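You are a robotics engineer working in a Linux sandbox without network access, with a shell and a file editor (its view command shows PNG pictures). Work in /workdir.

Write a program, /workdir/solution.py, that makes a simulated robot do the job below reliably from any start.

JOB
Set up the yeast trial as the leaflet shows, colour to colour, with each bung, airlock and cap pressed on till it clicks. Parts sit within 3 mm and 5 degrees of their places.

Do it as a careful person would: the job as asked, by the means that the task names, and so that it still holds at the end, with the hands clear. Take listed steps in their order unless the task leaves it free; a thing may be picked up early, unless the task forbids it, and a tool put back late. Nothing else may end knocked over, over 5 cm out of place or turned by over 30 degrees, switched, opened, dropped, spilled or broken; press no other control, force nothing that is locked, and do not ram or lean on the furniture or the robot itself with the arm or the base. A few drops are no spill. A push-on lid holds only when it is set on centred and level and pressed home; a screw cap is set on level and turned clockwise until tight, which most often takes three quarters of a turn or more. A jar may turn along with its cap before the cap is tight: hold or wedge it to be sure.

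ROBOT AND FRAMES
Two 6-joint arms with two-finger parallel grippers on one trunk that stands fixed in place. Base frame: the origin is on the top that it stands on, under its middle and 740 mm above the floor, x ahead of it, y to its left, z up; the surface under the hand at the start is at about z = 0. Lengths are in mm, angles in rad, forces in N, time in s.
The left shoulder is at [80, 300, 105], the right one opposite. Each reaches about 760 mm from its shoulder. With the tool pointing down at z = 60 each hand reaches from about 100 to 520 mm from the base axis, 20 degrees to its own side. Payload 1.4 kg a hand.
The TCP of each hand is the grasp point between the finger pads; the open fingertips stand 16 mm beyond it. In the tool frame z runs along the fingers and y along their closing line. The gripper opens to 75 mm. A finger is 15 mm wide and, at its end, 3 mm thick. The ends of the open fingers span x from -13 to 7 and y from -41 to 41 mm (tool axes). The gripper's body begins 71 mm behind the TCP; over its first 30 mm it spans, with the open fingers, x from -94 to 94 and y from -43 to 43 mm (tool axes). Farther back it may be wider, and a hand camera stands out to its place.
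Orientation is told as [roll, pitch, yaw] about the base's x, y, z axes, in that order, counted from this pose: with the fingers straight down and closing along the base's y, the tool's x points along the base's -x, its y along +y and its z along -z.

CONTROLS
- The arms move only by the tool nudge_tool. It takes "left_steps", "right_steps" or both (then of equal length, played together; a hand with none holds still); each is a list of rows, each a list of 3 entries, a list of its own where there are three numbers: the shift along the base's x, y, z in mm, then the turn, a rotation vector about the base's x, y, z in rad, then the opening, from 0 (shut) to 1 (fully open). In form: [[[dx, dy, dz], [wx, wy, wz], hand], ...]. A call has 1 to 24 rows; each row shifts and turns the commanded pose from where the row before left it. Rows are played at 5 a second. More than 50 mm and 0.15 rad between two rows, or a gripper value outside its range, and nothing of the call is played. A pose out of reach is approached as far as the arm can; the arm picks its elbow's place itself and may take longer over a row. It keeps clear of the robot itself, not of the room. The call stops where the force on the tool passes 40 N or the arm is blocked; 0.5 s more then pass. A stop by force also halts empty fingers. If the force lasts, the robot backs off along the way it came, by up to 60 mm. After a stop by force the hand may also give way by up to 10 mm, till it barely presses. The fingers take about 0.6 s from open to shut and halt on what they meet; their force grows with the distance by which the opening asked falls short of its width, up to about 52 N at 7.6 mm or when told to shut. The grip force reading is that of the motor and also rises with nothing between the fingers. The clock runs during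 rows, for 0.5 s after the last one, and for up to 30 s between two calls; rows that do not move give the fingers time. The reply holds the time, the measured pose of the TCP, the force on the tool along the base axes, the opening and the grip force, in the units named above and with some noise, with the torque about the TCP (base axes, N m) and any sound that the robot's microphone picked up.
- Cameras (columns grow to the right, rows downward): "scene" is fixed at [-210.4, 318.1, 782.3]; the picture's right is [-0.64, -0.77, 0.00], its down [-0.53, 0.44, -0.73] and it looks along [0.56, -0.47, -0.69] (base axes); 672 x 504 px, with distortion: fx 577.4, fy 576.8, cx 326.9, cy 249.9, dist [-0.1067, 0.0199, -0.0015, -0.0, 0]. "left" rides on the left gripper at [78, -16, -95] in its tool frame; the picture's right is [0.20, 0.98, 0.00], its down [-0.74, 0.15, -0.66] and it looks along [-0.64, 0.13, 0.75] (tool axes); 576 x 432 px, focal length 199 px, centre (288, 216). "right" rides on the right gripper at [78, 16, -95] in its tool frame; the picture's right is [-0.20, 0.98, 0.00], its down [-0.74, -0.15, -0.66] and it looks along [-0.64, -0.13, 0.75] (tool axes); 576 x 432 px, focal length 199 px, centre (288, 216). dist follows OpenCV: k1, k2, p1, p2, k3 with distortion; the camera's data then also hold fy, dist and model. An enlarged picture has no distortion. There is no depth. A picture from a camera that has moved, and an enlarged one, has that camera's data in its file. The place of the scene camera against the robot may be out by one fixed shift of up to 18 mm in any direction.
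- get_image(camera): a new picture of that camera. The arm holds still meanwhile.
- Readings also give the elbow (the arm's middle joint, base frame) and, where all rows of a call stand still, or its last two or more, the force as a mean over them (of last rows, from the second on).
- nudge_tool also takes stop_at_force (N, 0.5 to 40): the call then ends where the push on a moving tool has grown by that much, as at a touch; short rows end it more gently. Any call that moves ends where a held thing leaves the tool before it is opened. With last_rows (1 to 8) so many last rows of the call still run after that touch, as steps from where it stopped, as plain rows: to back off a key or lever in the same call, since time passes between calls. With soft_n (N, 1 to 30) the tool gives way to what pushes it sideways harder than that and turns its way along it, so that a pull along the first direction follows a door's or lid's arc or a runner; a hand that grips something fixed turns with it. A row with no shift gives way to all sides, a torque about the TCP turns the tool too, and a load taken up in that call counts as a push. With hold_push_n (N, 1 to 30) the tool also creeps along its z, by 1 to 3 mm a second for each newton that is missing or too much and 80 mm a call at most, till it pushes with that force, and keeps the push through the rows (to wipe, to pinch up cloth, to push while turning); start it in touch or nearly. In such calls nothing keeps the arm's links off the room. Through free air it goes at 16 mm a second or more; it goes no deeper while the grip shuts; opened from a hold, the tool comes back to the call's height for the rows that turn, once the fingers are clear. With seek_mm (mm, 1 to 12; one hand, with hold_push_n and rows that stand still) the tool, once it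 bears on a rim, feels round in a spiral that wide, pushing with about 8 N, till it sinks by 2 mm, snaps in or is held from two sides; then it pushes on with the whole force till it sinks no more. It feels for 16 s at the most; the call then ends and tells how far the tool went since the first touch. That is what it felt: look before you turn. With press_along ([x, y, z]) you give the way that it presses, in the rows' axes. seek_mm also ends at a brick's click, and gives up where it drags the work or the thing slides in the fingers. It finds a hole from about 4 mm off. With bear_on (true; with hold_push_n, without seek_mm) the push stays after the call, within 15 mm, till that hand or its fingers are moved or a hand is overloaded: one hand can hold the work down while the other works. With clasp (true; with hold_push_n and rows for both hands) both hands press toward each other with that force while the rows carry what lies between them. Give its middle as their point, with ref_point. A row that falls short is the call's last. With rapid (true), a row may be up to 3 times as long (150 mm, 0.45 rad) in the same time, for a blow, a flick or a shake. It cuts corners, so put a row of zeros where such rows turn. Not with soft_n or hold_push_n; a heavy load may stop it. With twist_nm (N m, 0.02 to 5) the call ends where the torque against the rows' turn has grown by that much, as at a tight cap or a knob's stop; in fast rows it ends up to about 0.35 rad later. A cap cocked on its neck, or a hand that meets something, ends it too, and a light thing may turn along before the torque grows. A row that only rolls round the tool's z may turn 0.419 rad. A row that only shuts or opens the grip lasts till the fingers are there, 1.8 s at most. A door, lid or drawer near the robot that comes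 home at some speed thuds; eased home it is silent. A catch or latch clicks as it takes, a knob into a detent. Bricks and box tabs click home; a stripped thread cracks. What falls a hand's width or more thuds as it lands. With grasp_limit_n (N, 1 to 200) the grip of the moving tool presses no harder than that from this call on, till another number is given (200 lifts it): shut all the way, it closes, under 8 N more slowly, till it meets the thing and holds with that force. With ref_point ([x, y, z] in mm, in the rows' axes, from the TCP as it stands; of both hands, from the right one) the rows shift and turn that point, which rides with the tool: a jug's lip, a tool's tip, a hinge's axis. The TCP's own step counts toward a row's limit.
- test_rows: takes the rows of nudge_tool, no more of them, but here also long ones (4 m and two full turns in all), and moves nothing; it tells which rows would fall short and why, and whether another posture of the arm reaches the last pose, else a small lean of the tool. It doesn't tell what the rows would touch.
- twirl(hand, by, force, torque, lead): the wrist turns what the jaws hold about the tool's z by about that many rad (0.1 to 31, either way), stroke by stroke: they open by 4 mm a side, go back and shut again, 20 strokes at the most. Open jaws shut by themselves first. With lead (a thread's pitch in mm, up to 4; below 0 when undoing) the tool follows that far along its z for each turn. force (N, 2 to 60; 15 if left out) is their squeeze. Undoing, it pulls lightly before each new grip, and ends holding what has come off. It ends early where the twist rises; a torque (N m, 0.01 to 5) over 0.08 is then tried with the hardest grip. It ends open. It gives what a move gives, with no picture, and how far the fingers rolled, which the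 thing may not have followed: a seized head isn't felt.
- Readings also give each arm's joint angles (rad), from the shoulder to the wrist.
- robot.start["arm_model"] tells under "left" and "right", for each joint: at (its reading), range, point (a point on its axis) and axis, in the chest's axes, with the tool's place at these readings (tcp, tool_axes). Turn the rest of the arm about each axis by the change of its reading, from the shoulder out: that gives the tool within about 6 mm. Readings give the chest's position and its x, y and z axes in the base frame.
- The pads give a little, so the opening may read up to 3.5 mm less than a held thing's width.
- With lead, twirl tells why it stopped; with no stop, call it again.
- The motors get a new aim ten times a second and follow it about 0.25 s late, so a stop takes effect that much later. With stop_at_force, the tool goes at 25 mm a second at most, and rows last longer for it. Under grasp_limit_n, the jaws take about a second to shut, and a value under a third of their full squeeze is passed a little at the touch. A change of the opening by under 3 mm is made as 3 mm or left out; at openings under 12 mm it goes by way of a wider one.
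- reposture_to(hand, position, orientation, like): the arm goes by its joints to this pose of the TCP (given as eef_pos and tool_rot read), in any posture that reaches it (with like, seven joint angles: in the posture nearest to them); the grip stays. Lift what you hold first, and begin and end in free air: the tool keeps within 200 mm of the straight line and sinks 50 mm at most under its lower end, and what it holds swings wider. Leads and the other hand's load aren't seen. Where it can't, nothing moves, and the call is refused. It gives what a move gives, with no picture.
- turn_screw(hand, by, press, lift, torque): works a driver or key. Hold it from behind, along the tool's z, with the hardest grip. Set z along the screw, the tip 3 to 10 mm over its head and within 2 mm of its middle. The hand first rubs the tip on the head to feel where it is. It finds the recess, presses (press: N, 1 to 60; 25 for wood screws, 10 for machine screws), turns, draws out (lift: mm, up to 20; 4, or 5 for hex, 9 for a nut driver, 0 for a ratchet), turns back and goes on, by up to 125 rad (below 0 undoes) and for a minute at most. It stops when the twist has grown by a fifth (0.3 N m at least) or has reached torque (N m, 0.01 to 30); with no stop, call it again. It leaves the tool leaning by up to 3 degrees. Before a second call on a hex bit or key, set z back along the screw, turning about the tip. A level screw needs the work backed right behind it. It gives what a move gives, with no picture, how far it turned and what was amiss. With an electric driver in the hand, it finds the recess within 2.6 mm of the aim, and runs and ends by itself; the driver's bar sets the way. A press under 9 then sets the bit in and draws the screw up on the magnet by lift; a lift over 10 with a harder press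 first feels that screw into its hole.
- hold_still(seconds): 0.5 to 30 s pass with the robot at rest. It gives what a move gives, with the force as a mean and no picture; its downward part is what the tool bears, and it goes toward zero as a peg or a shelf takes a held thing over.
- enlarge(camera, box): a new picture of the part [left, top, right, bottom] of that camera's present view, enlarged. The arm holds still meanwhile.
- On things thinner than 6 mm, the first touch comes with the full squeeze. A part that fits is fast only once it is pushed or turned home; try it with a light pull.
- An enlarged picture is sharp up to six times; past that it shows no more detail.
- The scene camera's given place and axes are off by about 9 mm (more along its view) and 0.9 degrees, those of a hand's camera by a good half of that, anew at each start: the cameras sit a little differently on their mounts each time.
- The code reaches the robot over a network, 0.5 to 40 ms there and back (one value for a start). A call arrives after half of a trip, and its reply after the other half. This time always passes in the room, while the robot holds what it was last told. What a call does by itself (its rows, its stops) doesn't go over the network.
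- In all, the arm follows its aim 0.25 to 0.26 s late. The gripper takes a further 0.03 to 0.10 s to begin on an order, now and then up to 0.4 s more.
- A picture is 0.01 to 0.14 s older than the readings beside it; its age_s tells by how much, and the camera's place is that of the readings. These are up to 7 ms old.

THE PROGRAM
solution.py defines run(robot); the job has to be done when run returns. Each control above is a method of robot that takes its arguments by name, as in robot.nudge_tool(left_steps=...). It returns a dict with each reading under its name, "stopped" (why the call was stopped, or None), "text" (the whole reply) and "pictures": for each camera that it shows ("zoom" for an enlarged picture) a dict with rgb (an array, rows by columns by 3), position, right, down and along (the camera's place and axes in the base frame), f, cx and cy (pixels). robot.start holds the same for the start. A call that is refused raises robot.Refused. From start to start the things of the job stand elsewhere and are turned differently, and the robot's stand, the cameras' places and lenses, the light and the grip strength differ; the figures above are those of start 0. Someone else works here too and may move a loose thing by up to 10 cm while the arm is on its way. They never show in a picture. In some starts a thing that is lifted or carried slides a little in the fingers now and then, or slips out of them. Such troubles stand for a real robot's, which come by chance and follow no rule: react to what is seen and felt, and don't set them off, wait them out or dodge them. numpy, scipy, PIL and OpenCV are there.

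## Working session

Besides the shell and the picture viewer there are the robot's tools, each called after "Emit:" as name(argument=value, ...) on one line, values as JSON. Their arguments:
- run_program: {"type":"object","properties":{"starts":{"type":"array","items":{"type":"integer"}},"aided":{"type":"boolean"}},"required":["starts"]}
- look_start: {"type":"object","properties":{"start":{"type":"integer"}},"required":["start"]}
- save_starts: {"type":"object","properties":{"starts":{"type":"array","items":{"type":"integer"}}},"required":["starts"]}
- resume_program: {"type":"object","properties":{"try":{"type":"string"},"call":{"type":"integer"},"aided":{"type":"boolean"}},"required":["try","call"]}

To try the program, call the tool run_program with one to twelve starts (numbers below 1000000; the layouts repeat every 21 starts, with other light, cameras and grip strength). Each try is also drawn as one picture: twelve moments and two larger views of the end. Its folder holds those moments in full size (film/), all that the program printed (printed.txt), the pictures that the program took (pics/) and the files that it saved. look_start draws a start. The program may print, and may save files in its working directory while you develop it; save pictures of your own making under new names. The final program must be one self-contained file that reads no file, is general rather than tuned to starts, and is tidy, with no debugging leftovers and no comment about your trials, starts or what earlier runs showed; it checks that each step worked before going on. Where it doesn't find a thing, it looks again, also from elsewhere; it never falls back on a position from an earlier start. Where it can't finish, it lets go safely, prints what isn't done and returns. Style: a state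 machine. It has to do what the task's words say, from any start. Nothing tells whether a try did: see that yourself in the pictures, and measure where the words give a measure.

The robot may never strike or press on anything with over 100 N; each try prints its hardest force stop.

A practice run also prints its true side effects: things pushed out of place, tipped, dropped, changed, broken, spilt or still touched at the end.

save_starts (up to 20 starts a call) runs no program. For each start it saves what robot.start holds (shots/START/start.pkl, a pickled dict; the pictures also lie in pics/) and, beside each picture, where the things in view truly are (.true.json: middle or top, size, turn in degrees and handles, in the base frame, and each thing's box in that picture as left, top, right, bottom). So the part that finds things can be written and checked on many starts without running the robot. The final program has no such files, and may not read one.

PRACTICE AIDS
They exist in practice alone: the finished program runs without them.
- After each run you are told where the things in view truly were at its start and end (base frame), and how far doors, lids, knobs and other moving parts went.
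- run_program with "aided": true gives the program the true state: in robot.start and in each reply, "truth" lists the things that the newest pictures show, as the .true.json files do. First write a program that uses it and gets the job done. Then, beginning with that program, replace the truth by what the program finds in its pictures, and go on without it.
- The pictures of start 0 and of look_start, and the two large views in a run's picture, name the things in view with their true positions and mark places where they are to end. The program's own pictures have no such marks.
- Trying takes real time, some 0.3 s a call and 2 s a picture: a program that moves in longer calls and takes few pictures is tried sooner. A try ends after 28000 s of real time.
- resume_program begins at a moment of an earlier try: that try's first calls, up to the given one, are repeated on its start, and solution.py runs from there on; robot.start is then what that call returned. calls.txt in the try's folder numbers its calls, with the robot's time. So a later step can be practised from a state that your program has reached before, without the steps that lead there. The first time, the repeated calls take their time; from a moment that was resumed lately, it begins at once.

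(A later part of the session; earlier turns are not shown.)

View /workdir/tmp/a.png

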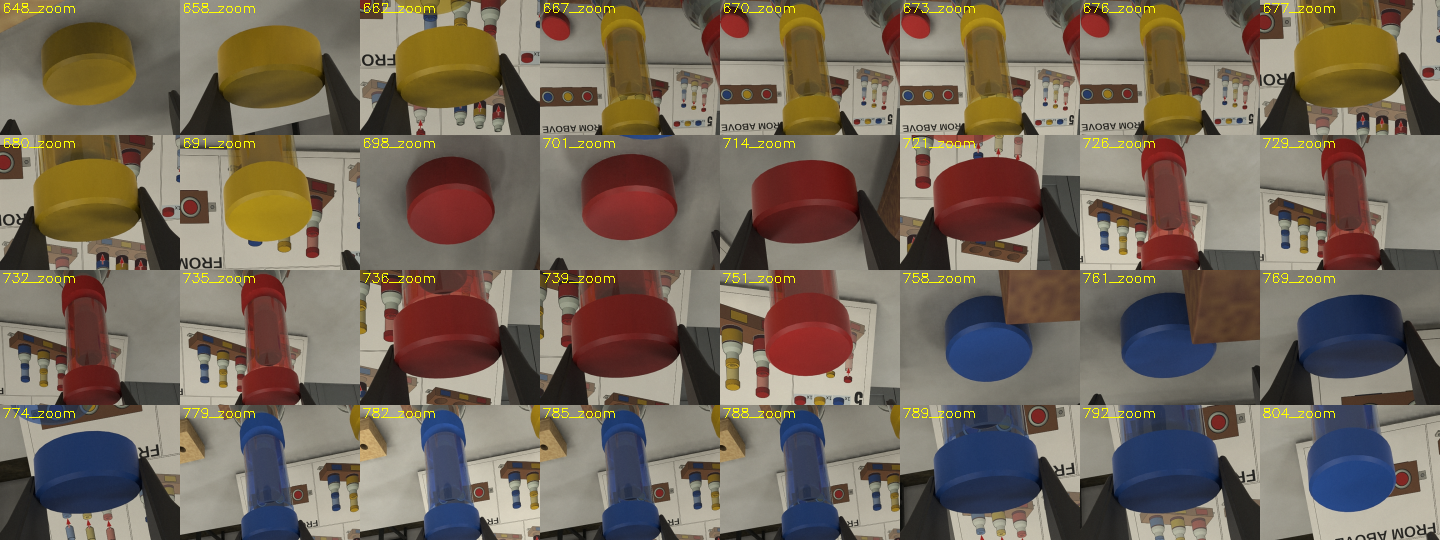

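View /workdir/tmp/b.png

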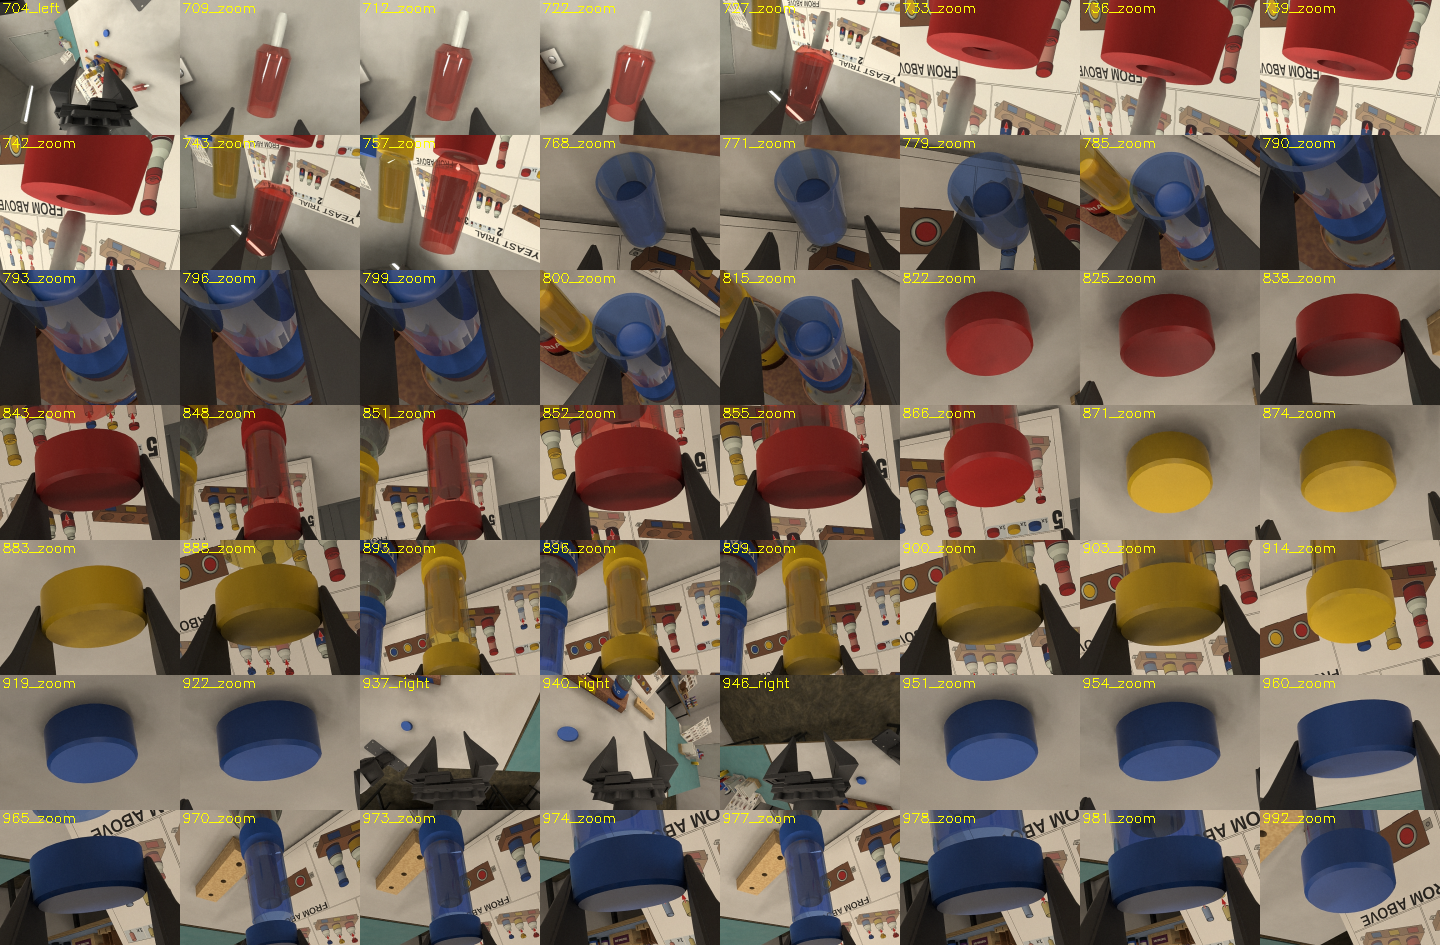

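View /workdir/tmp/c.png

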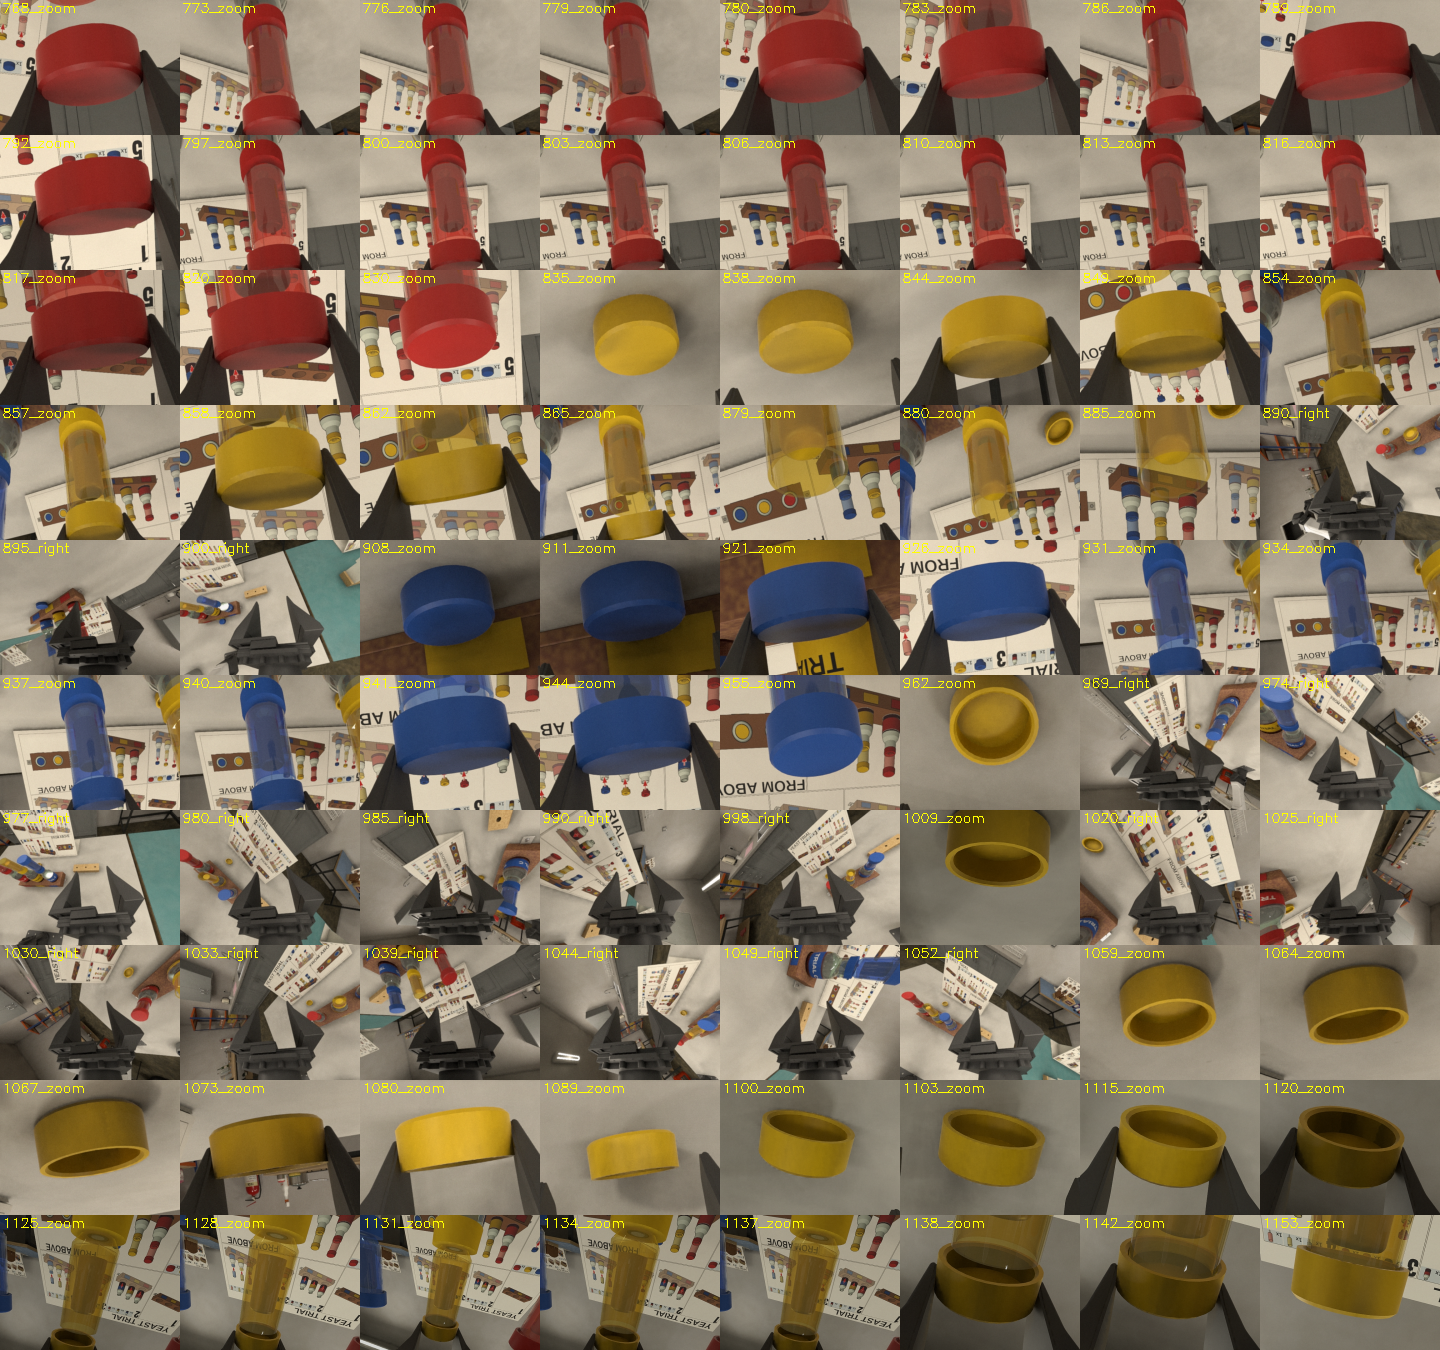

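```bash
cd /workdir && sed -n '800,840p' runs/059_start8416/calls.txt | tr '\n' ';'; echo; ./zm 059_start8416 854-885 360; for k in 857 858 862 865 879 880; do cat runs/059_start8416/pics/${k}_zoom.json; echo; done; grep -n 'JUST_SET =\|IN_STACK =\|IN_HAND =\|AT_REST =\|TUMBLED =\|HOVER\b.*=' solution.py | head; sed -n '/^def align/,/^def coloured_share/p' solution.py; grep -n 'def gap' -A12 m/g_plan.py | head -40
```

```text
800 960.0 s test_rows;801 961.5 s nudge_tool;802 961.5 s test_rows;803 964.0 s nudge_tool;804 964.0 s enlarge;805 964.6 s test_rows;806 967.2 s nudge_tool;807 967.2 s enlarge;808 967.6 s enlarge;809 968.0 s test_rows;810 969.6 s nudge_tool;811 969.6 s enlarge;812 970.0 s test_rows;813 971.5 s nudge_tool;814 971.5 s enlarge;815 971.9 s test_rows;816 973.2 s nudge_tool;817 974.5 s nudge_tool;818 974.5 s test_rows;819 976.0 s nudge_tool;820 976.9 s nudge_tool;821 977.6 s nudge_tool;822 978.4 s nudge_tool;823 979.1 s nudge_tool;824 980.5 s nudge_tool;825 981.4 s nudge_tool;826 981.5 s test_rows;827 983.0 s nudge_tool;828 983.0 s enlarge;829 983.3 s enlarge;830 985.8 s test_rows;831 987.7 s nudge_tool;832 987.7 s test_rows;833 988.6 s nudge_tool;834 988.6 s enlarge;835 989.3 s test_rows;836 990.8 s nudge_tool;837 991.3 s test_rows;838 996.6 s nudge_tool;839 996.6 s get_image;840 996.7 s test_rows;
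{"position": [260.4, -161.1, 283.9], "right": [0.3034, 0.9265, 0.2225], "down": [0.185, -0.2864, 0.9401], "along": [0.9347, -0.244, -0.2583], "f": 577.1, "cx": 289.4, "cy": 443.6, "age_s": 0.112}
{"position": [260.4, -161.1, 283.9], "right": [0.3032, 0.9266, 0.2225], "down": [0.185, -0.2864, 0.9401], "along": [0.9348, -0.2439, -0.2583], "f": 1074.9, "cx": 261.0, "cy": 324.0, "age_s": 0.099}
{"position": [262.5, -161.3, 274.5], "right": [0.3037, 0.9253, 0.2272], "down": [0.1732, -0.2881, 0.9418], "along": [0.9368, -0.2467, -0.2478], "f": 1071.6, "cx": 263.8, "cy": 318.3, "age_s": 0.122}
{"position": [262.0, -160.4, 285.9], "right": [0.303, 0.9269, 0.2216], "down": [0.1817, -0.2845, 0.9413], "along": [0.9355, -0.2449, -0.2546], "f": 564.8, "cx": 292.3, "cy": 434.5, "age_s": 0.123}
{"position": [265.5, -164.1, 301.5], "right": [0.3098, 0.9216, 0.2342], "down": [0.1592, -0.2931, 0.9427], "along": [0.9374, -0.2548, -0.2375], "f": 955.5, "cx": 292.8, "cy": 552.0, "age_s": 0.104}
{"position": [264.0, -164.2, 301.4], "right": [0.3113, 0.9226, 0.2278], "down": [0.1684, -0.2895, 0.9422], "along": [0.9353, -0.2549, -0.2455], "f": 573.3, "cx": 302.4, "cy": 522.7, "age_s": 0.105}
1662:HOVER = 8.0                        # how far over its seat a part is first lined up
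1937:AT_REST = np.array([5, 5, 2, 1.5 * DEG, 1.5 * DEG, 6 * DEG])
1938:IN_HAND = np.array([4, 1.2, 4, 1.5 * DEG, 8 * DEG, 1.5 * DEG])
1939:IN_STACK = np.array([3, 3, 2, 0.4 * DEG, 0.4 * DEG, 0])
1940:JUST_SET = np.array([3, 3, 4, 4 * DEG, 4 * DEG, 0])
1941:TUMBLED = np.array([5, 5, 4, 7 * DEG, 7 * DEG, 7 * DEG])
2227:        rise = HOVER + STROKE + part.shape.sinks * (move.role == 'seat')
2241:            rig.stroke(arm, self.over_target(sinks + (HOVER / 2 if k else HOVER)), gain=gain)
def align(thing, view, spread, axes=np.eye(3), blockers=()):
    """Moves a round part's wireframe onto the edges in a close view.

    spread is how far its middle may be off along, and about, the axes.
    Gives the pose and the share of the wireframe that was found.
    """
    start, to_foot = thing.pose @ shift(0, 0, thing.shape.middle), shift(0, 0, -thing.shape.middle)
    basis, random = np.kron(np.eye(2), axes) * spread, np.random.default_rng(0)
    tint = thing.colour if thing.shape.plain else None

    def refine(best, reach, count, scatter, blurs):
        """The best step from a number of beginnings round the last one, and its score."""
        middle = moved(start, basis @ best)
        points, normals, _ = wireframe(thing, middle @ to_foot, view, blockers)
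        if len(points) < 30:
            return best, 0.0
        pixels, depth = view.project(points)
        weights = 1 / (cdist(pixels, pixels) < 0.9 * view.focal / depth).sum(1)
        weights /= weights.sum()
        inward = -(normals * (pixels - view.centre)).sum(1) / view.focal
        by_shift = np.c_[normals, inward] @ view.pose[:3, :3].T
        slopes = np.c_[by_shift, np.cross(points - middle[:3, 3], by_shift)] @ basis
        offsets, strengths = edge_strengths(view, points, normals, reach, tint)
        rows, step = np.arange(len(points)), offsets[1] - offsets[0]
        trials = best + scatter * random.normal(size=(count, 6)) * (np.arange(count) > 0)[:, None]
        for blur in np.hypot(blurs, step):
            bell = np.exp(-0.5 * ((offsets - offsets[:, None]) / blur) ** 2)
            mass = strengths @ bell + 1e-9
            nearest = (strengths * offsets) @ bell / mass
            worth = np.minimum(mass, 1) * weights[:, None]
            for _ in range(4):
                columns = np.rint(((trials - best) @ slopes.T + reach) / step).astype(int)
                columns = np.clip(columns, 0, len(offsets) - 1)
                weighted = worth[rows, columns][:, None] * slopes.T * (150 / blur**2)
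                pull = weighted @ (nearest[rows, columns] + slopes @ best)[..., None]
                trials = np.linalg.solve(weighted @ slopes + np.eye(6), pull)[..., 0]
        scores = worth[rows, columns].sum(1)
        winner = np.argmax(150 * scores - 0.5 * length(trials) ** 2)
        return trials[winner], scores[winner]

    far = np.zeros(6)
    for search in ((13, 300, 1.0), (13, 300, 1.0), (4, 60, 0.3)):
        far = refine(far, *search, (1.2, 0.6, 0.3, 0.2))[0]
    beginnings = (far, refine(np.zeros(6), 4, 40, 0.15, (0.5, 0.3, 0.2))[0])
    best, score = max((refine(each, 3, 1, 0.0, (0.3, 0.2)) for each in beginnings),
                      key=lambda result: 150 * result[1] - length(result[0]) ** 2)
    return respun(moved(start, basis @ best), start) @ to_foot, score


# ---------------------------------------------------------------- calibration

SLACK_SPREAD = np.array([0.05, 0.06, 0.06, 0.08, 0.12, 0.12]) * DEG


def find_features(view):
    """Features, found in a conformal copy of the picture so that its rim is not stretched."""
    def flatten(pixels):
        bent = (pixels - (330, 270)) / (3 * view.focal)
        return 2 * bent / (1 - (bent * bent).sum(-1, keepdims=True))

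    source = flatten(np.indices((540, 660))[::-1].transpose(1, 2, 0)) * view.focal + view.centre
    grey = sample(np.sqrt(cv2.cvtColor(view.rgb, cv2.COLOR_RGB2GRAY) * np.float32(255)), source)
    hidden = cv2.dilate(view.hidden(), np.ones((21, 21)))
    free = (sample(hidden, source) == 0) & (np.abs(source - view.centre) < view.centre - 4).all(-1)
    sift = cv2.SIFT_create(2000, contrastThreshold=0.012, enable_precise_upscale=True)
    spots, looks = sift.detectAndCompute(grey.astype(np.uint8), free.astype(np.uint8))
    if looks is None:
        return np.zeros((0, 2)), np.zeros((0, 128), np.float32)
    places = flatten(np.array([spot.pt for spot in spots]))
    return places, np.sqrt(looks / looks.sum(1, keepdims=True))


def match(first, second):
    """Pairs of indices of the features that two views have in common."""
    (places_a, looks_a), (places_b, looks_b) = first.features, second.features
    none = np.zeros((0, 2), int)
    if min(len(looks_a), len(looks_b)) < 20 or first.pose[:3, 2] @ second.pose[:3, 2] < 0.1:
        return none
    alike = looks_a @ looks_b.T
    a, b = np.arange(len(alike)), alike.argmax(1)
    best, mutual = alike[a, b], alike.argmax(0)[b] == a
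    alike[a, b] = 0
    pairs = np.c_[a, b][mutual & (1 - best < 0.58 * (1 - alike.max(1)))]
    rays_a, rays_b = (view.rays(places[pairs[:, k]] * view.focal + view.centre)
                      for k, (view, places) in enumerate([(first, places_a), (second, places_b)]))
    between = second.eye - first.eye
    pairs = pairs[np.abs(np.cross(rays_a, rays_b) @ between) < 0.15 * length(between) + 15]
    if len(pairs) < 16:
        return none
    _, good = cv2.findEssentialMat(places_a[pairs[:, 0]], places_b[pairs[:, 1]], np.eye(3),
                                   cv2.RANSAC, 0.999, 0.7 / first.focal)
    return none if good is None or good.sum() < 16 else pairs[good[:, 0] > 0]


def find_tracks(views):
    """Sightings of features seen three times or more: which view, which feature, and where."""
    for view in views:
        view.features = view.features or find_features(view)
    counts = [len(view.features[0]) for view in views]
    starts, links = np.cumsum([0] + counts), []
    for (i, first), (j, second) in itertools.combinations(enumerate(views), 2):
        if second not in first.matches:
            first.matches[second] = match(first, second)
        links.append(first.matches[second] + (starts[i], starts[j]))
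    links = np.vstack(links)
    graph = sparse.coo_matrix((np.ones(len(links)), links.T), (starts[-1], starts[-1]))
    _, track = connected_components(graph, directed=False)
    seen_in = np.repeat(np.arange(len(views)), counts)
    sightings = np.bincount(track)
    distinct = np.bincount(np.unique(np.c_[track, seen_in], axis=0)[:, 0])
    keep = ((distinct >= 3) & (sightings == distinct))[track]
    places = np.vstack([view.features[0] for view in views])
    return seen_in[keep], np.unique(track[keep], return_inverse=True)[1], places[keep]


def summed(index, values):
    total = np.zeros((index.max() + 1,) + values.shape[1:])
    np.add.at(total, index, values)
    return total


def triangulate(track, eyes, rays):
    """The point nearest to the rays of each track; a far one where they do not meet ahead."""
    across = np.eye(3) - rays[:, :, None] * rays[:, None]
    points = np.linalg.solve(summed(track, across) + 1e-6 * np.eye(3),
                             summed(track, across @ eyes[..., None]))[..., 0]
    behind = ((points[track] - eyes) * rays).sum(1) < 60
    points[track[behind]] = (eyes + 1500 * rays)[behind]
    return points


def camera_poses(arms, views, unknowns):
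    """Camera poses for the arms' flaws and the views' slack, and how they change with these."""
    count = len(FLAW_USUAL)
    slack = unknowns[2 * count:].reshape(-1, 6)
    poses, slopes = np.zeros((len(views), 4, 4)), np.zeros((len(views), 6, len(unknowns)))
    for n, arm in enumerate(arms):
        own = np.array([k for k, view in enumerate(views) if view.arm is arm])
        angles = np.array([views[k].angles for k in own]) + slack[own]
        flaws = unknowns[n * count:(n + 1) * count]
        poses[own] = arm.camera(angles, flaws)
        for k, step in enumerate(np.eye(count) * 1e-5):
            slopes[own, :, n * count + k] = difference(poses[own], arm.camera(angles, flaws + step))
        for k, step in enumerate(np.eye(6) * 1e-5):
            slopes[own, :, 2 * count + 6 * own + k] = difference(poses[own],
                                                                 arm.camera(angles + step, flaws))
    return poses, slopes.reshape(-1, len(unknowns)) / 1e-5


def calibrate(arms, views):
    """Fits the arms' flaws to what the views share (bundle adjustment); gives the sure points."""
    seen_in, track, places = find_tracks(views)
    usual = np.r_[FLAW_USUAL, FLAW_USUAL, np.zeros(6 * len(views))]
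    stiffness = np.r_[FLAW_SPREAD, FLAW_SPREAD, np.tile(SLACK_SPREAD, len(views))] ** -2.0
    unknowns = np.concatenate([arm.flaws for arm in arms] + [view.slack for view in views])
    focal, points = views[0].focal, None

    def spread_out(blocks, index):
        return sparse.bsr_matrix((blocks, index, np.arange(len(index) + 1))).tocsr()

    for step in range(24):
        poses, slopes = camera_poses(arms, views, unknowns)
        axes, eyes = poses[seen_in, :3, :3], poses[seen_in, :3, 3]
        if step in (0, 6, 12):
            rays = (axes @ np.c_[places, np.ones(len(places))][..., None])[..., 0]
            points = triangulate(track, eyes, unit(rays))
        sight = points[track] - eyes
        local = (sight[:, None] @ axes)[:, 0]
        depth = np.maximum(local[:, 2:], 20)
        flat = local[:, :2] / depth
        miss = length(flat - places) * focal
        weight = (local[:, 2] > 20) / np.hypot(1, miss / max(0.5, 12 * 0.75**step)) / 0.4 * focal
        by_point = ((axes[:, :, :2] - axes[:, :, 2:] * flat[:, None]).transpose(0, 2, 1)
                    * (weight[:, None] / depth)[..., None])
        by_camera = np.concatenate([-by_point, np.cross(by_point, sight[:, None])], 2)
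        error = ((flat - places) * weight[:, None]).ravel()
        curvature = summed(track, by_point.transpose(0, 2, 1) @ by_point)
        damping = 1e-7 + 1e-5 * np.trace(curvature, axis1=1, axis2=2)
        doubt = np.linalg.inv(curvature + damping[:, None, None] * np.eye(3))
        on_points, on_cameras = spread_out(by_point, track), spread_out(by_camera, seen_in)
        freed, coupling = spread_out(doubt, np.arange(len(doubt))), on_cameras.T @ on_points
        used = slopes[:on_cameras.shape[1]]
        reduced = (on_cameras.T @ on_cameras - coupling @ freed @ coupling.T).toarray()
        pull = on_cameras.T @ error - coupling @ (freed @ (on_points.T @ error))
        change = -np.linalg.solve(used.T @ reduced @ used + np.diag(stiffness),
                                  used.T @ pull + stiffness * (unknowns - usual))
        points -= (freed @ (on_points.T @ error + coupling.T @ (used @ change))).reshape(-1, 3)
        unknowns += change
    arms[0].flaws, arms[1].flaws, slack = np.split(unknowns, [len(FLAW_USUAL), 2 * len(FLAW_USUAL)])
    for view, own in zip(views, slack.reshape(-1, 6)):
        view.slack = own
        view.place()
    sure = (np.bincount(track, miss < 1) >= 3) & (np.trace(doubt, axis1=1, axis2=2) < 16)
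    return points[sure]


# ---------------------------------------------------------------- finding things

ON_TABLE = np.array([30, 30, 2, 0, 0, 0.5])
ANYHOW = np.array([30, 30, 30, 0.5, 0.5, 0.5])
SEARCH = (16, 12, 8, 5, 3, 1.5, 1)
REACH = 800.0


def table_grid(step):
    x, y = np.meshgrid(np.arange(-80, 860, step), np.arange(-800, 600, step))
    return np.stack([x, y, 0 * x], -1).astype(float)


def in_reach(points):
    return np.hypot(points[..., 0] - 60, np.abs(points[..., 1]) - 300) < REACH


def find_leaflet(points):
    """The leaflet, as the leaning plane that holds the most features."""
    points = points[in_reach(points) & (points[:, 2] > 15) & (points[:, 2] < CEILING)]
    best = (0, None, None)
    for yaw in np.arange(-120, 120, 0.5) * DEG:
        face = turn(2, yaw) @ turn(1, LEAFLET_LEAN - np.pi / 2)
        local = points @ face[:3, :3]
        alike = np.abs(local[:, 2] - local[:, 2:]) < 3
        if alike.size and alike.sum(1).max() > best[0]:
            best = (alike.sum(1).max(), face, local[alike[alike.sum(1).argmax()]])
    count, face, local = best
    if count < 15:
        return None
    along = np.sort(local[:, 1])
    ends = np.searchsorted(along, along + LEAFLET_PRINT)
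    first = np.argmax(ends - np.arange(count))
    low, high = along[[first + 1, ends[first] - 2]]
    depth = np.median(local[:, 2])
    centre = ((CEILING / 2 - 9 - face[2, 2] * depth) / face[2, 0], (low + high) / 2, depth)
    return Thing('leaflet', 'white', face @ shift(centre))


def best_views(thing, views, count):
    """The views in which most of a thing's colour shows where the thing is thought to be."""
    worth = np.zeros(len(views))
    for k, view in enumerate(views):
        if view.shows(thing.middle[None], past_hand=False)[0]:
< truncated lines 256-1392 >
...ping to the leaflet's order of the kinds of parts; or None."""
        world = self.world
        loose = [part for part in world.parts() if not part.home and self.tries[str(part)] < TRIES]
        for part in loose:
            if part not in self.vetted and (move := plan_ahead(world, part)):
                self.tries[str(part)] += move.part is not part
                return move
            self.vetted.add(part)
        planners = (plan_vacating, plan_seating, plan_detour, plan_clearing)
        for kind, daring, planner in itertools.product(KINDS, (0, 4, 8), planners):
            world.daring = daring
            due = [part for part in loose if part.kind == kind and world.support(part)
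                   and (kind == 'bottle' or world.support(part).home)]
            if move := cheapest(planner(world, part) for part in due):
                return move
        return None

    # ------------------------------------------------------------ states

    def survey(self):
        Survey(self.rig).run()
        return State.CHOOSE

    def choose(self):
        world = self.world
        if self.tries['troubles'] > TROUBLES:
            return State.FINISH
        if any(self.searches[each] < SEARCHES for each in world.missing()):
            return State.SEARCH
        world.doubt = world.daring = 0
        for part in world.parts():  # what seems to be sunk into the table lies on it
            part.pose = shift(max(0, -resting_height(part.shape, part.pose)) * UP) @ part.pose
        move = self.plan()
        if not move or self.tries[str(move.part)] >= TRIES:
            return State.DOUBT
        self.move, self.part, self.arm, self.snaps = move, move.part, move.take.arm, self.rig.snaps
        self.tries.update({str(move.part): 1, f'{move.role} {move.part}': 1})
        self.tries['line-ups'] = self.tries['recoveries'] = 0
        self.entered = self.fast = False
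        self.vetted.discard(move.part)
        return State.APPROACH

    def approach(self):
        """Brings the hand near to the part, and sees from there where exactly it is."""
        rig, arm, part, take, role = self.rig, self.arm, self.part, self.move.take, self.move.role
        rig.park(self.world.other(arm))
        arm.opening = take.opening
        rig.travel(arm, arm.solve(shift(STAND_OFF * take.way) @ take.tool))
        planned, grasp = part.pose, inverse(part.pose) @ take.tool
        lying = part.kind == 'airlock' and abs(lean(planned) - 90 * DEG) < 3 * DEG
        usual = lying or lean(planned) < 3 * DEG
        spread = JUST_SET if role == 'refit' else AT_REST if usual else TUMBLED
        for share, may_flip in ((0.9, True), (0.45, part.kind == 'airlock')):
            rig.glide(arm, shift(share * STAND_OFF * take.way) @ part.pose @ grasp)
            if self.measure(part, spread, may_flip=may_flip) is Sighting.ABSENT:
                self.lose(part)
                raise Trouble(f'the {part} is not where it was')
            if lean(inverse(planned) @ part.pose) > (90 if role == 'refit' else 10) * DEG:
                return State.CHOOSE
        take.tool = part.pose @ grasp
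        return State.GRIP

    def grip(self):
        rig, arm, part, take = self.rig, self.arm, self.part, self.move.take
        rig.settle(arm, take.tool, take.way)
        rig.set_fingers(arm, 0, grasp_limit_n=part.shape.squeeze)
        if not self.holding():
            raise Trouble(f'the fingers missed the {part}')
        arm.held, arm.grasp = part, take.grasp @ inverse(take.tool) @ arm.tool()
        part.pose = arm.tool() @ inverse(arm.grasp)
        self.entered = self.world.at_seat(part)
        if not self.entered:
            return State.LIFT
        self.aim()
        again = self.move.role == 'refit' and self.tries[f'refit {part}'] % 3
        return State.ENGAGE if again and self.misalignment() < 3 else State.LOOSEN

    def lift(self):
        if not self.withdraw():
            raise Trouble(f'the {self.part} did not come away')
        self.check_grasp(may_flip=self.part.kind == 'airlock')
        return State.CARRY

    def loosen(self):
        """Draws a part a little off its seat, and sees whether the support rises with it."""
        rig, arm, support, move = self.rig, self.arm, self.support, self.move
        start, standing = arm.tool(), support.pose
        rig.glide(arm, shift(12 * UP) @ start, 3)
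        if self.part.kind != 'bottle':
            rise = arm.tool()[2, 3] - start[2, 3]
            support.pose = shift(rise / 2 * UP) @ standing
            seen = self.measure(support, JUST_SET + (0, 0, 2, 0, 0, 0)) is Sighting.SEEN
            risen, support.pose = support.pose[2, 3] - standing[2, 3], standing
            self.fast = risen > rise / 3 if seen else move.role == 'refit'
        if self.fast:
            self.move = replace(move, role='refit', goal=self.target)
            rig.glide(arm, start, 3)
            return State.ENGAGE
        self.move, self.entered = replace(move, role=move.role.replace('refit', 'seat')), False
        return State.LIFT

    def carry(self):
        arm, part, move = self.arm, self.part, self.move
        stance = self.stance(move.goal, move.role)
        if stance is None:
            raise Trouble(f'the {part} cannot be put there the way it is held')
        self.target = stance.tool @ inverse(arm.grasp)
        rise = HOVER + STROKE + part.shape.sinks * (move.role == 'seat')
        self.rig.travel(arm, arm.solve(shift(rise * UP) @ stance.tool))
        return State.LINE_UP if move.role == 'seat' else State.SET_DOWN

    def line_up(self):
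        """Brings the part's lower end just over its seat, and looks after each stroke."""
        rig, arm, sinks = self.rig, self.arm, self.part.shape.sinks
        self.tries['line-ups'] += 1
        if self.tries['line-ups'] > 4:
            raise Trouble(f'the {self.part} does not go in')
        seen = False
        self.check_grasp()
        rig.glide(arm, self.over_target(sinks + HOVER + STROKE / 2) @ arm.grasp, 4)
        for k, gain in enumerate((1, 1, 1, 0.6, 0.6, 0.6, 0.6, 0.6, 0.6)):
            rig.stroke(arm, self.over_target(sinks + (HOVER / 2 if k else HOVER)), gain=gain)
            seen |= self.sight()
            if k > 2 and not seen:
                self.world.restack(self.part.colour)
                raise Trouble(f'the {self.support} is not to be seen')
            if k and seen and self.misalignment() < 0.7 + 0.15 * k:
                self.check_grasp()
                if self.misalignment() < 1.0 + 0.15 * k:
                    return State.INSERT
        raise Trouble(f'the {self.part} cannot be lined up')

    def insert(self):
        """Lowers the part into or onto its seat, till the seat is about to grip it."""
        shape = self.part.shape
        self.snaps, self.entered = self.rig.snaps, True
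        stages = sorted({max(shape.sinks - 10, shape.catch + 3), shape.catch + 3}, reverse=True)
        if any(self.sink_to(height) > 4.5 for height in stages) or self.cocked():
            self.tries[f'blocked {self.part}'] += 1
            return State.LOOSEN
        return State.ENGAGE

    def engage(self):
        """Grips the part harder, and lowers it as far as it goes without a push."""
        arm, shape = self.arm, self.part.shape
        if shape.force:
            self.rig.set_fingers(arm, 0, grasp_limit_n=shape.clench)
        self.lag = arm.lag()
        if np.isinf(self.sink_to(shape.catch * bool(shape.twist))) or not shape.force:
            return State.RELEASE
        return State.TWIST if shape.twist else State.PRESS

    def twist(self):
        """Twists the part to and fro while it is half way in, so that it beds into its seat."""
        arm, axis, start = self.arm, shift(self.target[:3, 3]), self.arm.tool()
        solids = self.world.obstacles(arm, [self.support])
        turns = np.arange(0, self.part.shape.twist + DEG, 5 * DEG)
        postures = arm.solve(axis @ turn(2, -turns) @ inverse(axis) @ start)
        room = self.world.clearance(arm, postures, arm.width, solids)
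        postures = postures[np.logical_and.accumulate((leeway(postures) > 0.03) & (room > 3))]
        for stretch in (postures[1:], postures[-2:-6:-1]):
            if len(stretch) and not self.rig.follow(arm, stretch):
                return State.RELEASE
        self.lag = arm.lag()
        return State.PRESS

    def press(self):
        """Pushes harder and harder till the part snaps home."""
        arm, part = self.arm, self.part
        home = shift((self.target[2, 3] - part.pose[2, 3]) * UP) @ arm.tool()
        for share in (0.25, 0.5, 0.75, 1.0):
            if self.snapped() or part.pose[2, 3] < self.target[2, 3] - 8:
                break
            free = self.rig.bear(arm, home, share * part.shape.force, self.lag)
            if not free:
                break
        return State.RELEASE

    def set_down(self):
        self.check_grasp()
        self.rig.glide(self.arm, shift(HOVER * UP) @ self.target @ self.arm.grasp, 4)
        self.rig.creep(self.arm, self.target[:3, 3] - self.part.pose[:3, 3] - UP)
        return State.RELEASE

    def release(self):
        rig, arm, part = self.rig, self.arm, self.part
        if arm.push:
            rig.bear(arm, arm.tool(), 0, self.lag)
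        seating = self.move.role != 'leave'
        arm.held, part.home = None, seating and self.snapped()
        part.pose = self.over_target((seating and not part.home) * part.shape.catch / 2)
        rig.set_fingers(arm, self.width + NARROW_GAP)
        self.withdraw()
        return State.CHECK

    def check(self):
        """Sees whether the part lies where it was put, and whether it is home."""
        part, seating = self.part, self.move.role != 'leave'
        part.home = seating and self.snapped()
        sighting = self.measure(part, IN_STACK if part.home else JUST_SET if seating else AT_REST)
        if seating and part.kind == 'bottle':
            part.home = sighting is not Sighting.ABSENT and self.world.gap(part) < 5
        elif seating and not part.home:
            self.measure(self.support, IN_STACK)
            part.home = self.fast and sighting is Sighting.SEEN and self.world.gap(part) < 0.5
        return State.CHOOSE

    def recover(self):
        """Frees the hand after trouble: it puts down what it still holds, or opens, and rises."""
        arm, part = self.arm, self.part
        self.tries['recoveries'] += 1
        if self.tries['recoveries'] > 4:
            return State.LET_GO
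        if arm.held and self.entered:
            deep = arm.push or np.isfinite(self.world.gap(part)) or not self.holding()
            return State.RELEASE if deep or self.tries['recoveries'] > 2 else State.LOOSEN
        if not (arm.held and self.holding()):
            return State.LET_GO
        self.move = replace(self.move, role='leave')
        self.withdraw()
        self.check_grasp()
        places = [pose for pose in resting_places(self.world, part)
                  if length(pose[:2, 3] - self.move.goal[:2, 3]) > 1]
        for pose in places:
            if self.stance(pose, 'leave'):
                self.move = replace(self.move, goal=pose)
                return State.CARRY
        return State.LET_GO

    def let_go(self):
        """Opens the hand and takes it away; what it holds is first lowered till it touches."""
        rig, arm, part = self.rig, self.arm, self.part
        arm.push = 0
        with suppress(Trouble):
            if arm.held and self.holding():
                rig.glide(arm, shift(-resting_height(part.shape, part.pose) * UP) @ arm.tool(), 4,
                          stop_at_force=15)
        with suppress(Trouble):
            if arm.opening == 0:
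                arm.held = None
                self.lose(part)
                rig.set_fingers(arm, self.width + WIDE_GAP)
            for least in (-4, 5, 5):
                if least < 0 or arm.tool()[2, 3] < 150:
                    self.withdraw(least)
        return State.CHOOSE

    def doubt(self):
        """With no move left, the parts that are not home may have been seen amiss."""
        for part in sorted(self.world.parts(), key=lambda part: KINDS.index(part.kind)):
            if not part.home and self.searches[part.kind, part.colour] < 2:
                self.lose(part)
                return State.SEARCH
        return State.FINISH

    def search(self):
        """Looks for a missing part, in widening circles round the place where it was last seen."""
        rig, world = self.rig, self.world
        kind, colour = min(world.missing(), key=lambda each: self.searches[each])
        name, views = f'{colour} {kind}', []
        world.doubt = world.missing_height()
        table = table_grid(40).reshape(-1, 3)
        away = length(table - self.last_seen.get(name, np.zeros(3)))
        self.searches[kind, colour] += 1
        for circle, (radius, count) in enumerate(((110, 3), (300, 5), (2000, 10))):
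            targets = table[away < radius]
            for arm in world.arms:
                own = targets[targets[:, 1] * arm.side > 0]
                if len(own) >= len(targets) / 3:
                    views += rig.tour(arm, own, count, 220)
            sought = (views, colour, [kind], world.things.values())
            found = find_parts(*sought, usual=True) + find_parts(*sought, usual=False)
            if not found and len(targets) == len(table):
                found = find_parts(*sought, usual=False, lenience=0.13)
            if found and circle >= min(self.searches[kind, colour] - 2, 2):
                _, world.things[name] = max(found, key=lambda each: each[0])
                return State.CHOOSE
        self.searches[kind, colour] += 2
        return State.CHOOSE

    def finish(self):
        """Takes the hands clear, and tells what is not done."""
        for arm in self.world.arms:
            with suppress(Trouble, ValueError):
                self.rig.park(arm)
        home = {str(part) for part in self.world.parts() if part.home}
        undone = [f'{colour} {kind}' for kind in KINDS for colour in COLOURS
                  if f'{colour} {kind}' not in home]
        print('Not in place: ' + ', '.join(undone) if undone else 'The yeast trial is set up.')
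        return State.DONE


def run(robot):
    Job(robot).run()
57:    def gap(self, part):
58-        """How far a part that is on its seat is from home; infinite if it is not on its seat."""
59-        off = inverse(self.seat(part)) @ part.pose
60-        on_seat = length(off[:2, 3]) < 4.5 and lean(off) < 12 * DEG
61-        return off[2, 3] if on_seat and off[2, 3] < part.shape.catch + 5 else np.inf
62-
63-    def restack(self, colour):
64-        """Takes the parts of one colour that are home to be exactly on their seats."""
65-        for kind in KINDS:
66-            if (part := self.things.get(f'{colour} {kind}')) and part.home:
67-                part.pose = self.seat(part)
68-
69-    def foreseen(self, part):
```

View /workdir/tmp/mo.png

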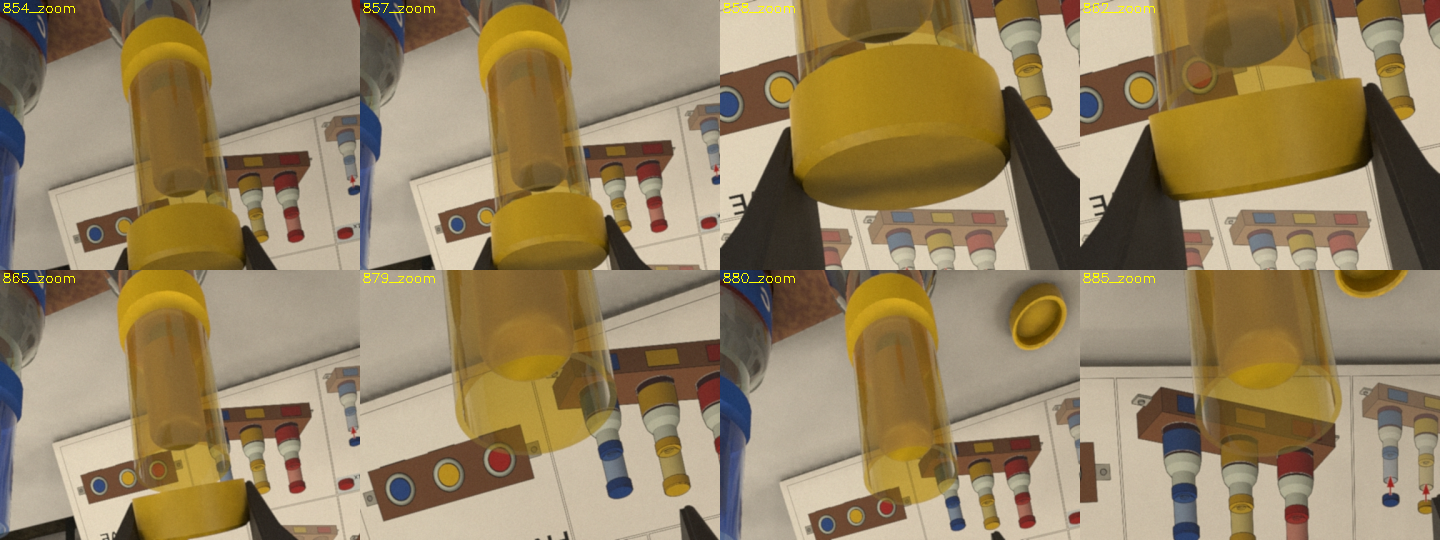

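```bash
cd /workdir && cp -r m tmp/m_bak14 && sed -n '/^def wireframe/,/^def align/p' m/da_wire.py; sed -n '/^def coloured_share/,$p' m/da_wire.py | head -30; grep -n 'SEARCHES =\|TRIES =\|TROUBLES =\|SEARCHES,' m/*.py; sed -n '/^def identify/,$p' m/f_find.py | head -70; cat runs/059_start8416/pics/{962,1009,1059}_zoom.json
```

```text
def wireframe(thing, pose, view, blockers=()):
    """The points of a round part's edges that a view shows, the normal in the picture at each,
    and what share they are of the edges that face the view.
    """
    eye, held, shape = apply(inverse(pose), view.eye)[0], view.arm.held, thing.shape
    skin = rims_and_limbs(shape.profile + shape.beneath * bool(eye[2] < 0), eye)
    within = rims_and_limbs(shape.within, eye)
    points, beyond = apply(pose, np.concatenate([skin, within], 1))
    facing = unblocked(points, view.eye, thing.at(pose).solids())
    facing[skin.shape[1]:] = eye[2] > 0
    seen = (facing & view.shows(points, past_hand=thing is not held)
            & unblocked(points, view.eye, blockers))
    if thing is held and shape.soft:
        across = (points - thing.at(pose).middle) @ view.arm.tool()[:3, 1]
        seen &= np.abs(across) < view.opening / 2 - 1
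    along = unit(view.project(beyond)[0] - view.project(points)[0])
    return points[seen], along[seen, ::-1] * (1, -1), seen.sum() / facing.sum()


def coloured_share(thing, pose, view, blockers=()):
    """How much of what a view shows of a part's coloured side does have its colour."""
    piece = thing.shape.coloured[0]
    middle = piece.mean(0)
    points = apply(pose, middle + (piece - middle) * (0.9, 0.9, 0.5))
    seen = (view.shows(points) & unblocked(points, view.eye, blockers)
            & ((points - apply(pose, middle)) @ (view.eye - points[0]) > 0))
    if seen.sum() < 8:
        return 1.0
    return sample(view.tinted(thing.colour), view.project(points[seen])[0][None]).mean()


def edge_strengths(view, points, normals, reach, colour=None):
    """Offsets (mm) along the normals, and from 0 to 1 how clear an edge there is at each."""
    pixels, depth = view.project(points)
    scale = (view.focal / depth)[:, None, None]
    offsets = np.arange(-reach, reach, 0.6 / scale.mean())
    probes = pixels[:, None] + scale * offsets[:, None] * normals[:, None]
    along = scale * normals[:, None, ::-1] * (1, -1)
    image = cv2.GaussianBlur(np.sqrt(view.rgb + np.float32(10)), (0, 0), 0.7)
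    rgb = np.mean([sample(image, probes + step * along) for step in np.linspace(-0.7, 0.7, 5)], 0)
    contrast = length(gaussian_filter1d(rgb, 1.0, axis=1, order=1))
    sharp = np.maximum(contrast - grey_opening(contrast, (1, 13)), 0)
    sharp *= contrast == maximum_filter1d(contrast, 3)
    strengths = sharp**2 / (sharp**2 + (1.5 * np.median(contrast) + 0.02) ** 2)
    if colour:
        strengths *= np.where(maximum_filter1d(sample(view.tinted(colour), probes), 7), 1, 0.25)
    return offsets, strengths


def align(thing, view, spread, axes=np.eye(3), blockers=()):
def coloured_share(thing, pose, view, blockers=()):
    """How much of what a view shows of a part's coloured side does have its colour."""
    piece = thing.shape.coloured[0]
    middle = piece.mean(0)
    points = apply(pose, middle + (piece - middle) * (0.9, 0.9, 0.5))
    seen = (view.shows(points) & unblocked(points, view.eye, blockers)
            & ((points - apply(pose, middle)) @ (view.eye - points[0]) > 0))
    if seen.sum() < 8:
        return 1.0
    return sample(view.tinted(thing.colour), view.project(points[seen])[0][None]).mean()


def edge_strengths(view, points, normals, reach, colour=None):
    """Offsets (mm) along the normals, and from 0 to 1 how clear an edge there is at each."""
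    pixels, depth = view.project(points)
    scale = (view.focal / depth)[:, None, None]
    offsets = np.arange(-reach, reach, 0.6 / scale.mean())
    probes = pixels[:, None] + scale * offsets[:, None] * normals[:, None]
    along = scale * normals[:, None, ::-1] * (1, -1)
    image = cv2.GaussianBlur(np.sqrt(view.rgb + np.float32(10)), (0, 0), 0.7)
    rgb = np.mean([sample(image, probes + step * along) for step in np.linspace(-0.7, 0.7, 5)], 0)
    contrast = length(gaussian_filter1d(rgb, 1.0, axis=1, order=1))
    sharp = np.maximum(contrast - grey_opening(contrast, (1, 13)), 0)
    sharp *= contrast == maximum_filter1d(contrast, 3)
    strengths = sharp**2 / (sharp**2 + (1.5 * np.median(contrast) + 0.02) ** 2)
    if colour:
        strengths *= np.where(maximum_filter1d(sample(view.tinted(colour), probes), 7), 1, 0.25)
    return offsets, strengths


m/k_job.py:12:TRIES = 12     # for each part
m/k_job.py:13:SEARCHES = 9   # for each part; one that finds nothing counts as three
m/k_job.py:14:TROUBLES = 30  # in all
def identify(kind, colour, spot, views, props, usual):
    """The best fit of a kind of part that rests on the table or on props: its score, and it."""
    tried, near = [], None
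    for pose, spread in guesses(kind, spot, usual):
        part = Thing(kind, colour, pose)
        near = best_views(part, views, 4) if near is None else near
        part.pose, score = fit(part, near, spread, SEARCH[:5])
        tried.append((score, len(tried), part, spread))
    fits = [(0.0, None)]
    for _, _, rough, spread in sorted(tried, reverse=True)[:2]:
        near = best_views(rough, views, 5)
        for part in (rough, rough.flipped()) if lean(rough.pose) > 45 * DEG else (rough,):
            part.pose, score = fit(part, near, spread)
            if end_contrast := {'airlock': stem_contrast, 'bottle': liquid_contrast}.get(kind):
                score += end_contrast(part.pose, near)
            height = resting_height(part.shape, part.pose)
            afloat = height if usual else min(height, part.gap_to(props)) - 5
            score -= 0.03 * max(0, -height - 3, afloat - 3)
            fits.append((score * (len(near) > 1), part))
    return max(fits, key=lambda each: each[0])


def find_parts(views, colour, kinds, known, usual, lenience=0.0):
    """The likeliest parts of a colour, one of each kind at most, apart from the known things.

    usual tells whether to seek them as they usually stand on the table, or in any pose; lenience,
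    how much more of them may be hidden. Gives pairs of how sure a part is, and the part.
    """
    def worth(choice):
        crowded = any(gaps(a.middle[None, None], 0, b.solids())[0] < 8
                      for (_, a), (_, b) in itertools.permutations(filter(None, choice), 2))
        return -1 if crowded else sum(sureness for sureness, _ in filter(None, choice))

    def explained(spot, thing):
        raised = spot + 15 * UP * (thing.kind == 'rack')  # a part may stick out of a well
        return ((thing.colour == colour or thing.kind not in KINDS)
                and gaps(raised[None, None], 0, thing.solids())[0] < 6)

    props = TRUNK + [each for thing in known for each in thing.solids() if thing.kind != 'leaflet']
    spots = [spot for spot in coloured_spots(views, colour)
             if gaps(spot[None, None], 0, TRUNK)[0] > 6
             and not any(explained(spot, thing) for thing in known)]
    least, options = (0.45 if usual else 0.55) - lenience, []
    for kind in kinds:
        fits = [identify(kind, colour, spot, views, props, usual) for spot in spots]
        options.append([None] + [(score - least, part) for score, part in fits if score > least])
    log(colour, usual, [(part.kind, *part.middle.round().tolist(), round(float(score + least), 2)) for each in options for score, part in each[1:]])  # DEV
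    return list(filter(None, max(itertools.product(*options), key=worth)))
{"position": [398.8, -139.3, 157.2], "right": [-0.3049, 0.948, 0.0913], "down": [0.5556, 0.0992, 0.8255], "along": [0.7735, 0.3024, -0.557], "f": 1194.4, "cx": 270.0, "cy": 528.0, "age_s": 0.121}{"position": [480.1, 27.8, 85.0], "right": [0.9955, 0.0712, -0.0628], "down": [0.0682, -0.0774, 0.9947], "along": [0.066, -0.9945, -0.0819], "f": 1194.4, "cx": 264.0, "cy": 576.0, "age_s": 0.129}{"position": [461.5, -238.7, 92.3], "right": [-0.9636, 0.2583, 0.0684], "down": [0.0853, 0.0549, 0.9949], "along": [0.2533, 0.9645, -0.0749], "f": 1088.5, "cx": 296.2, "cy": 617.9, "age_s": 0.114}
```

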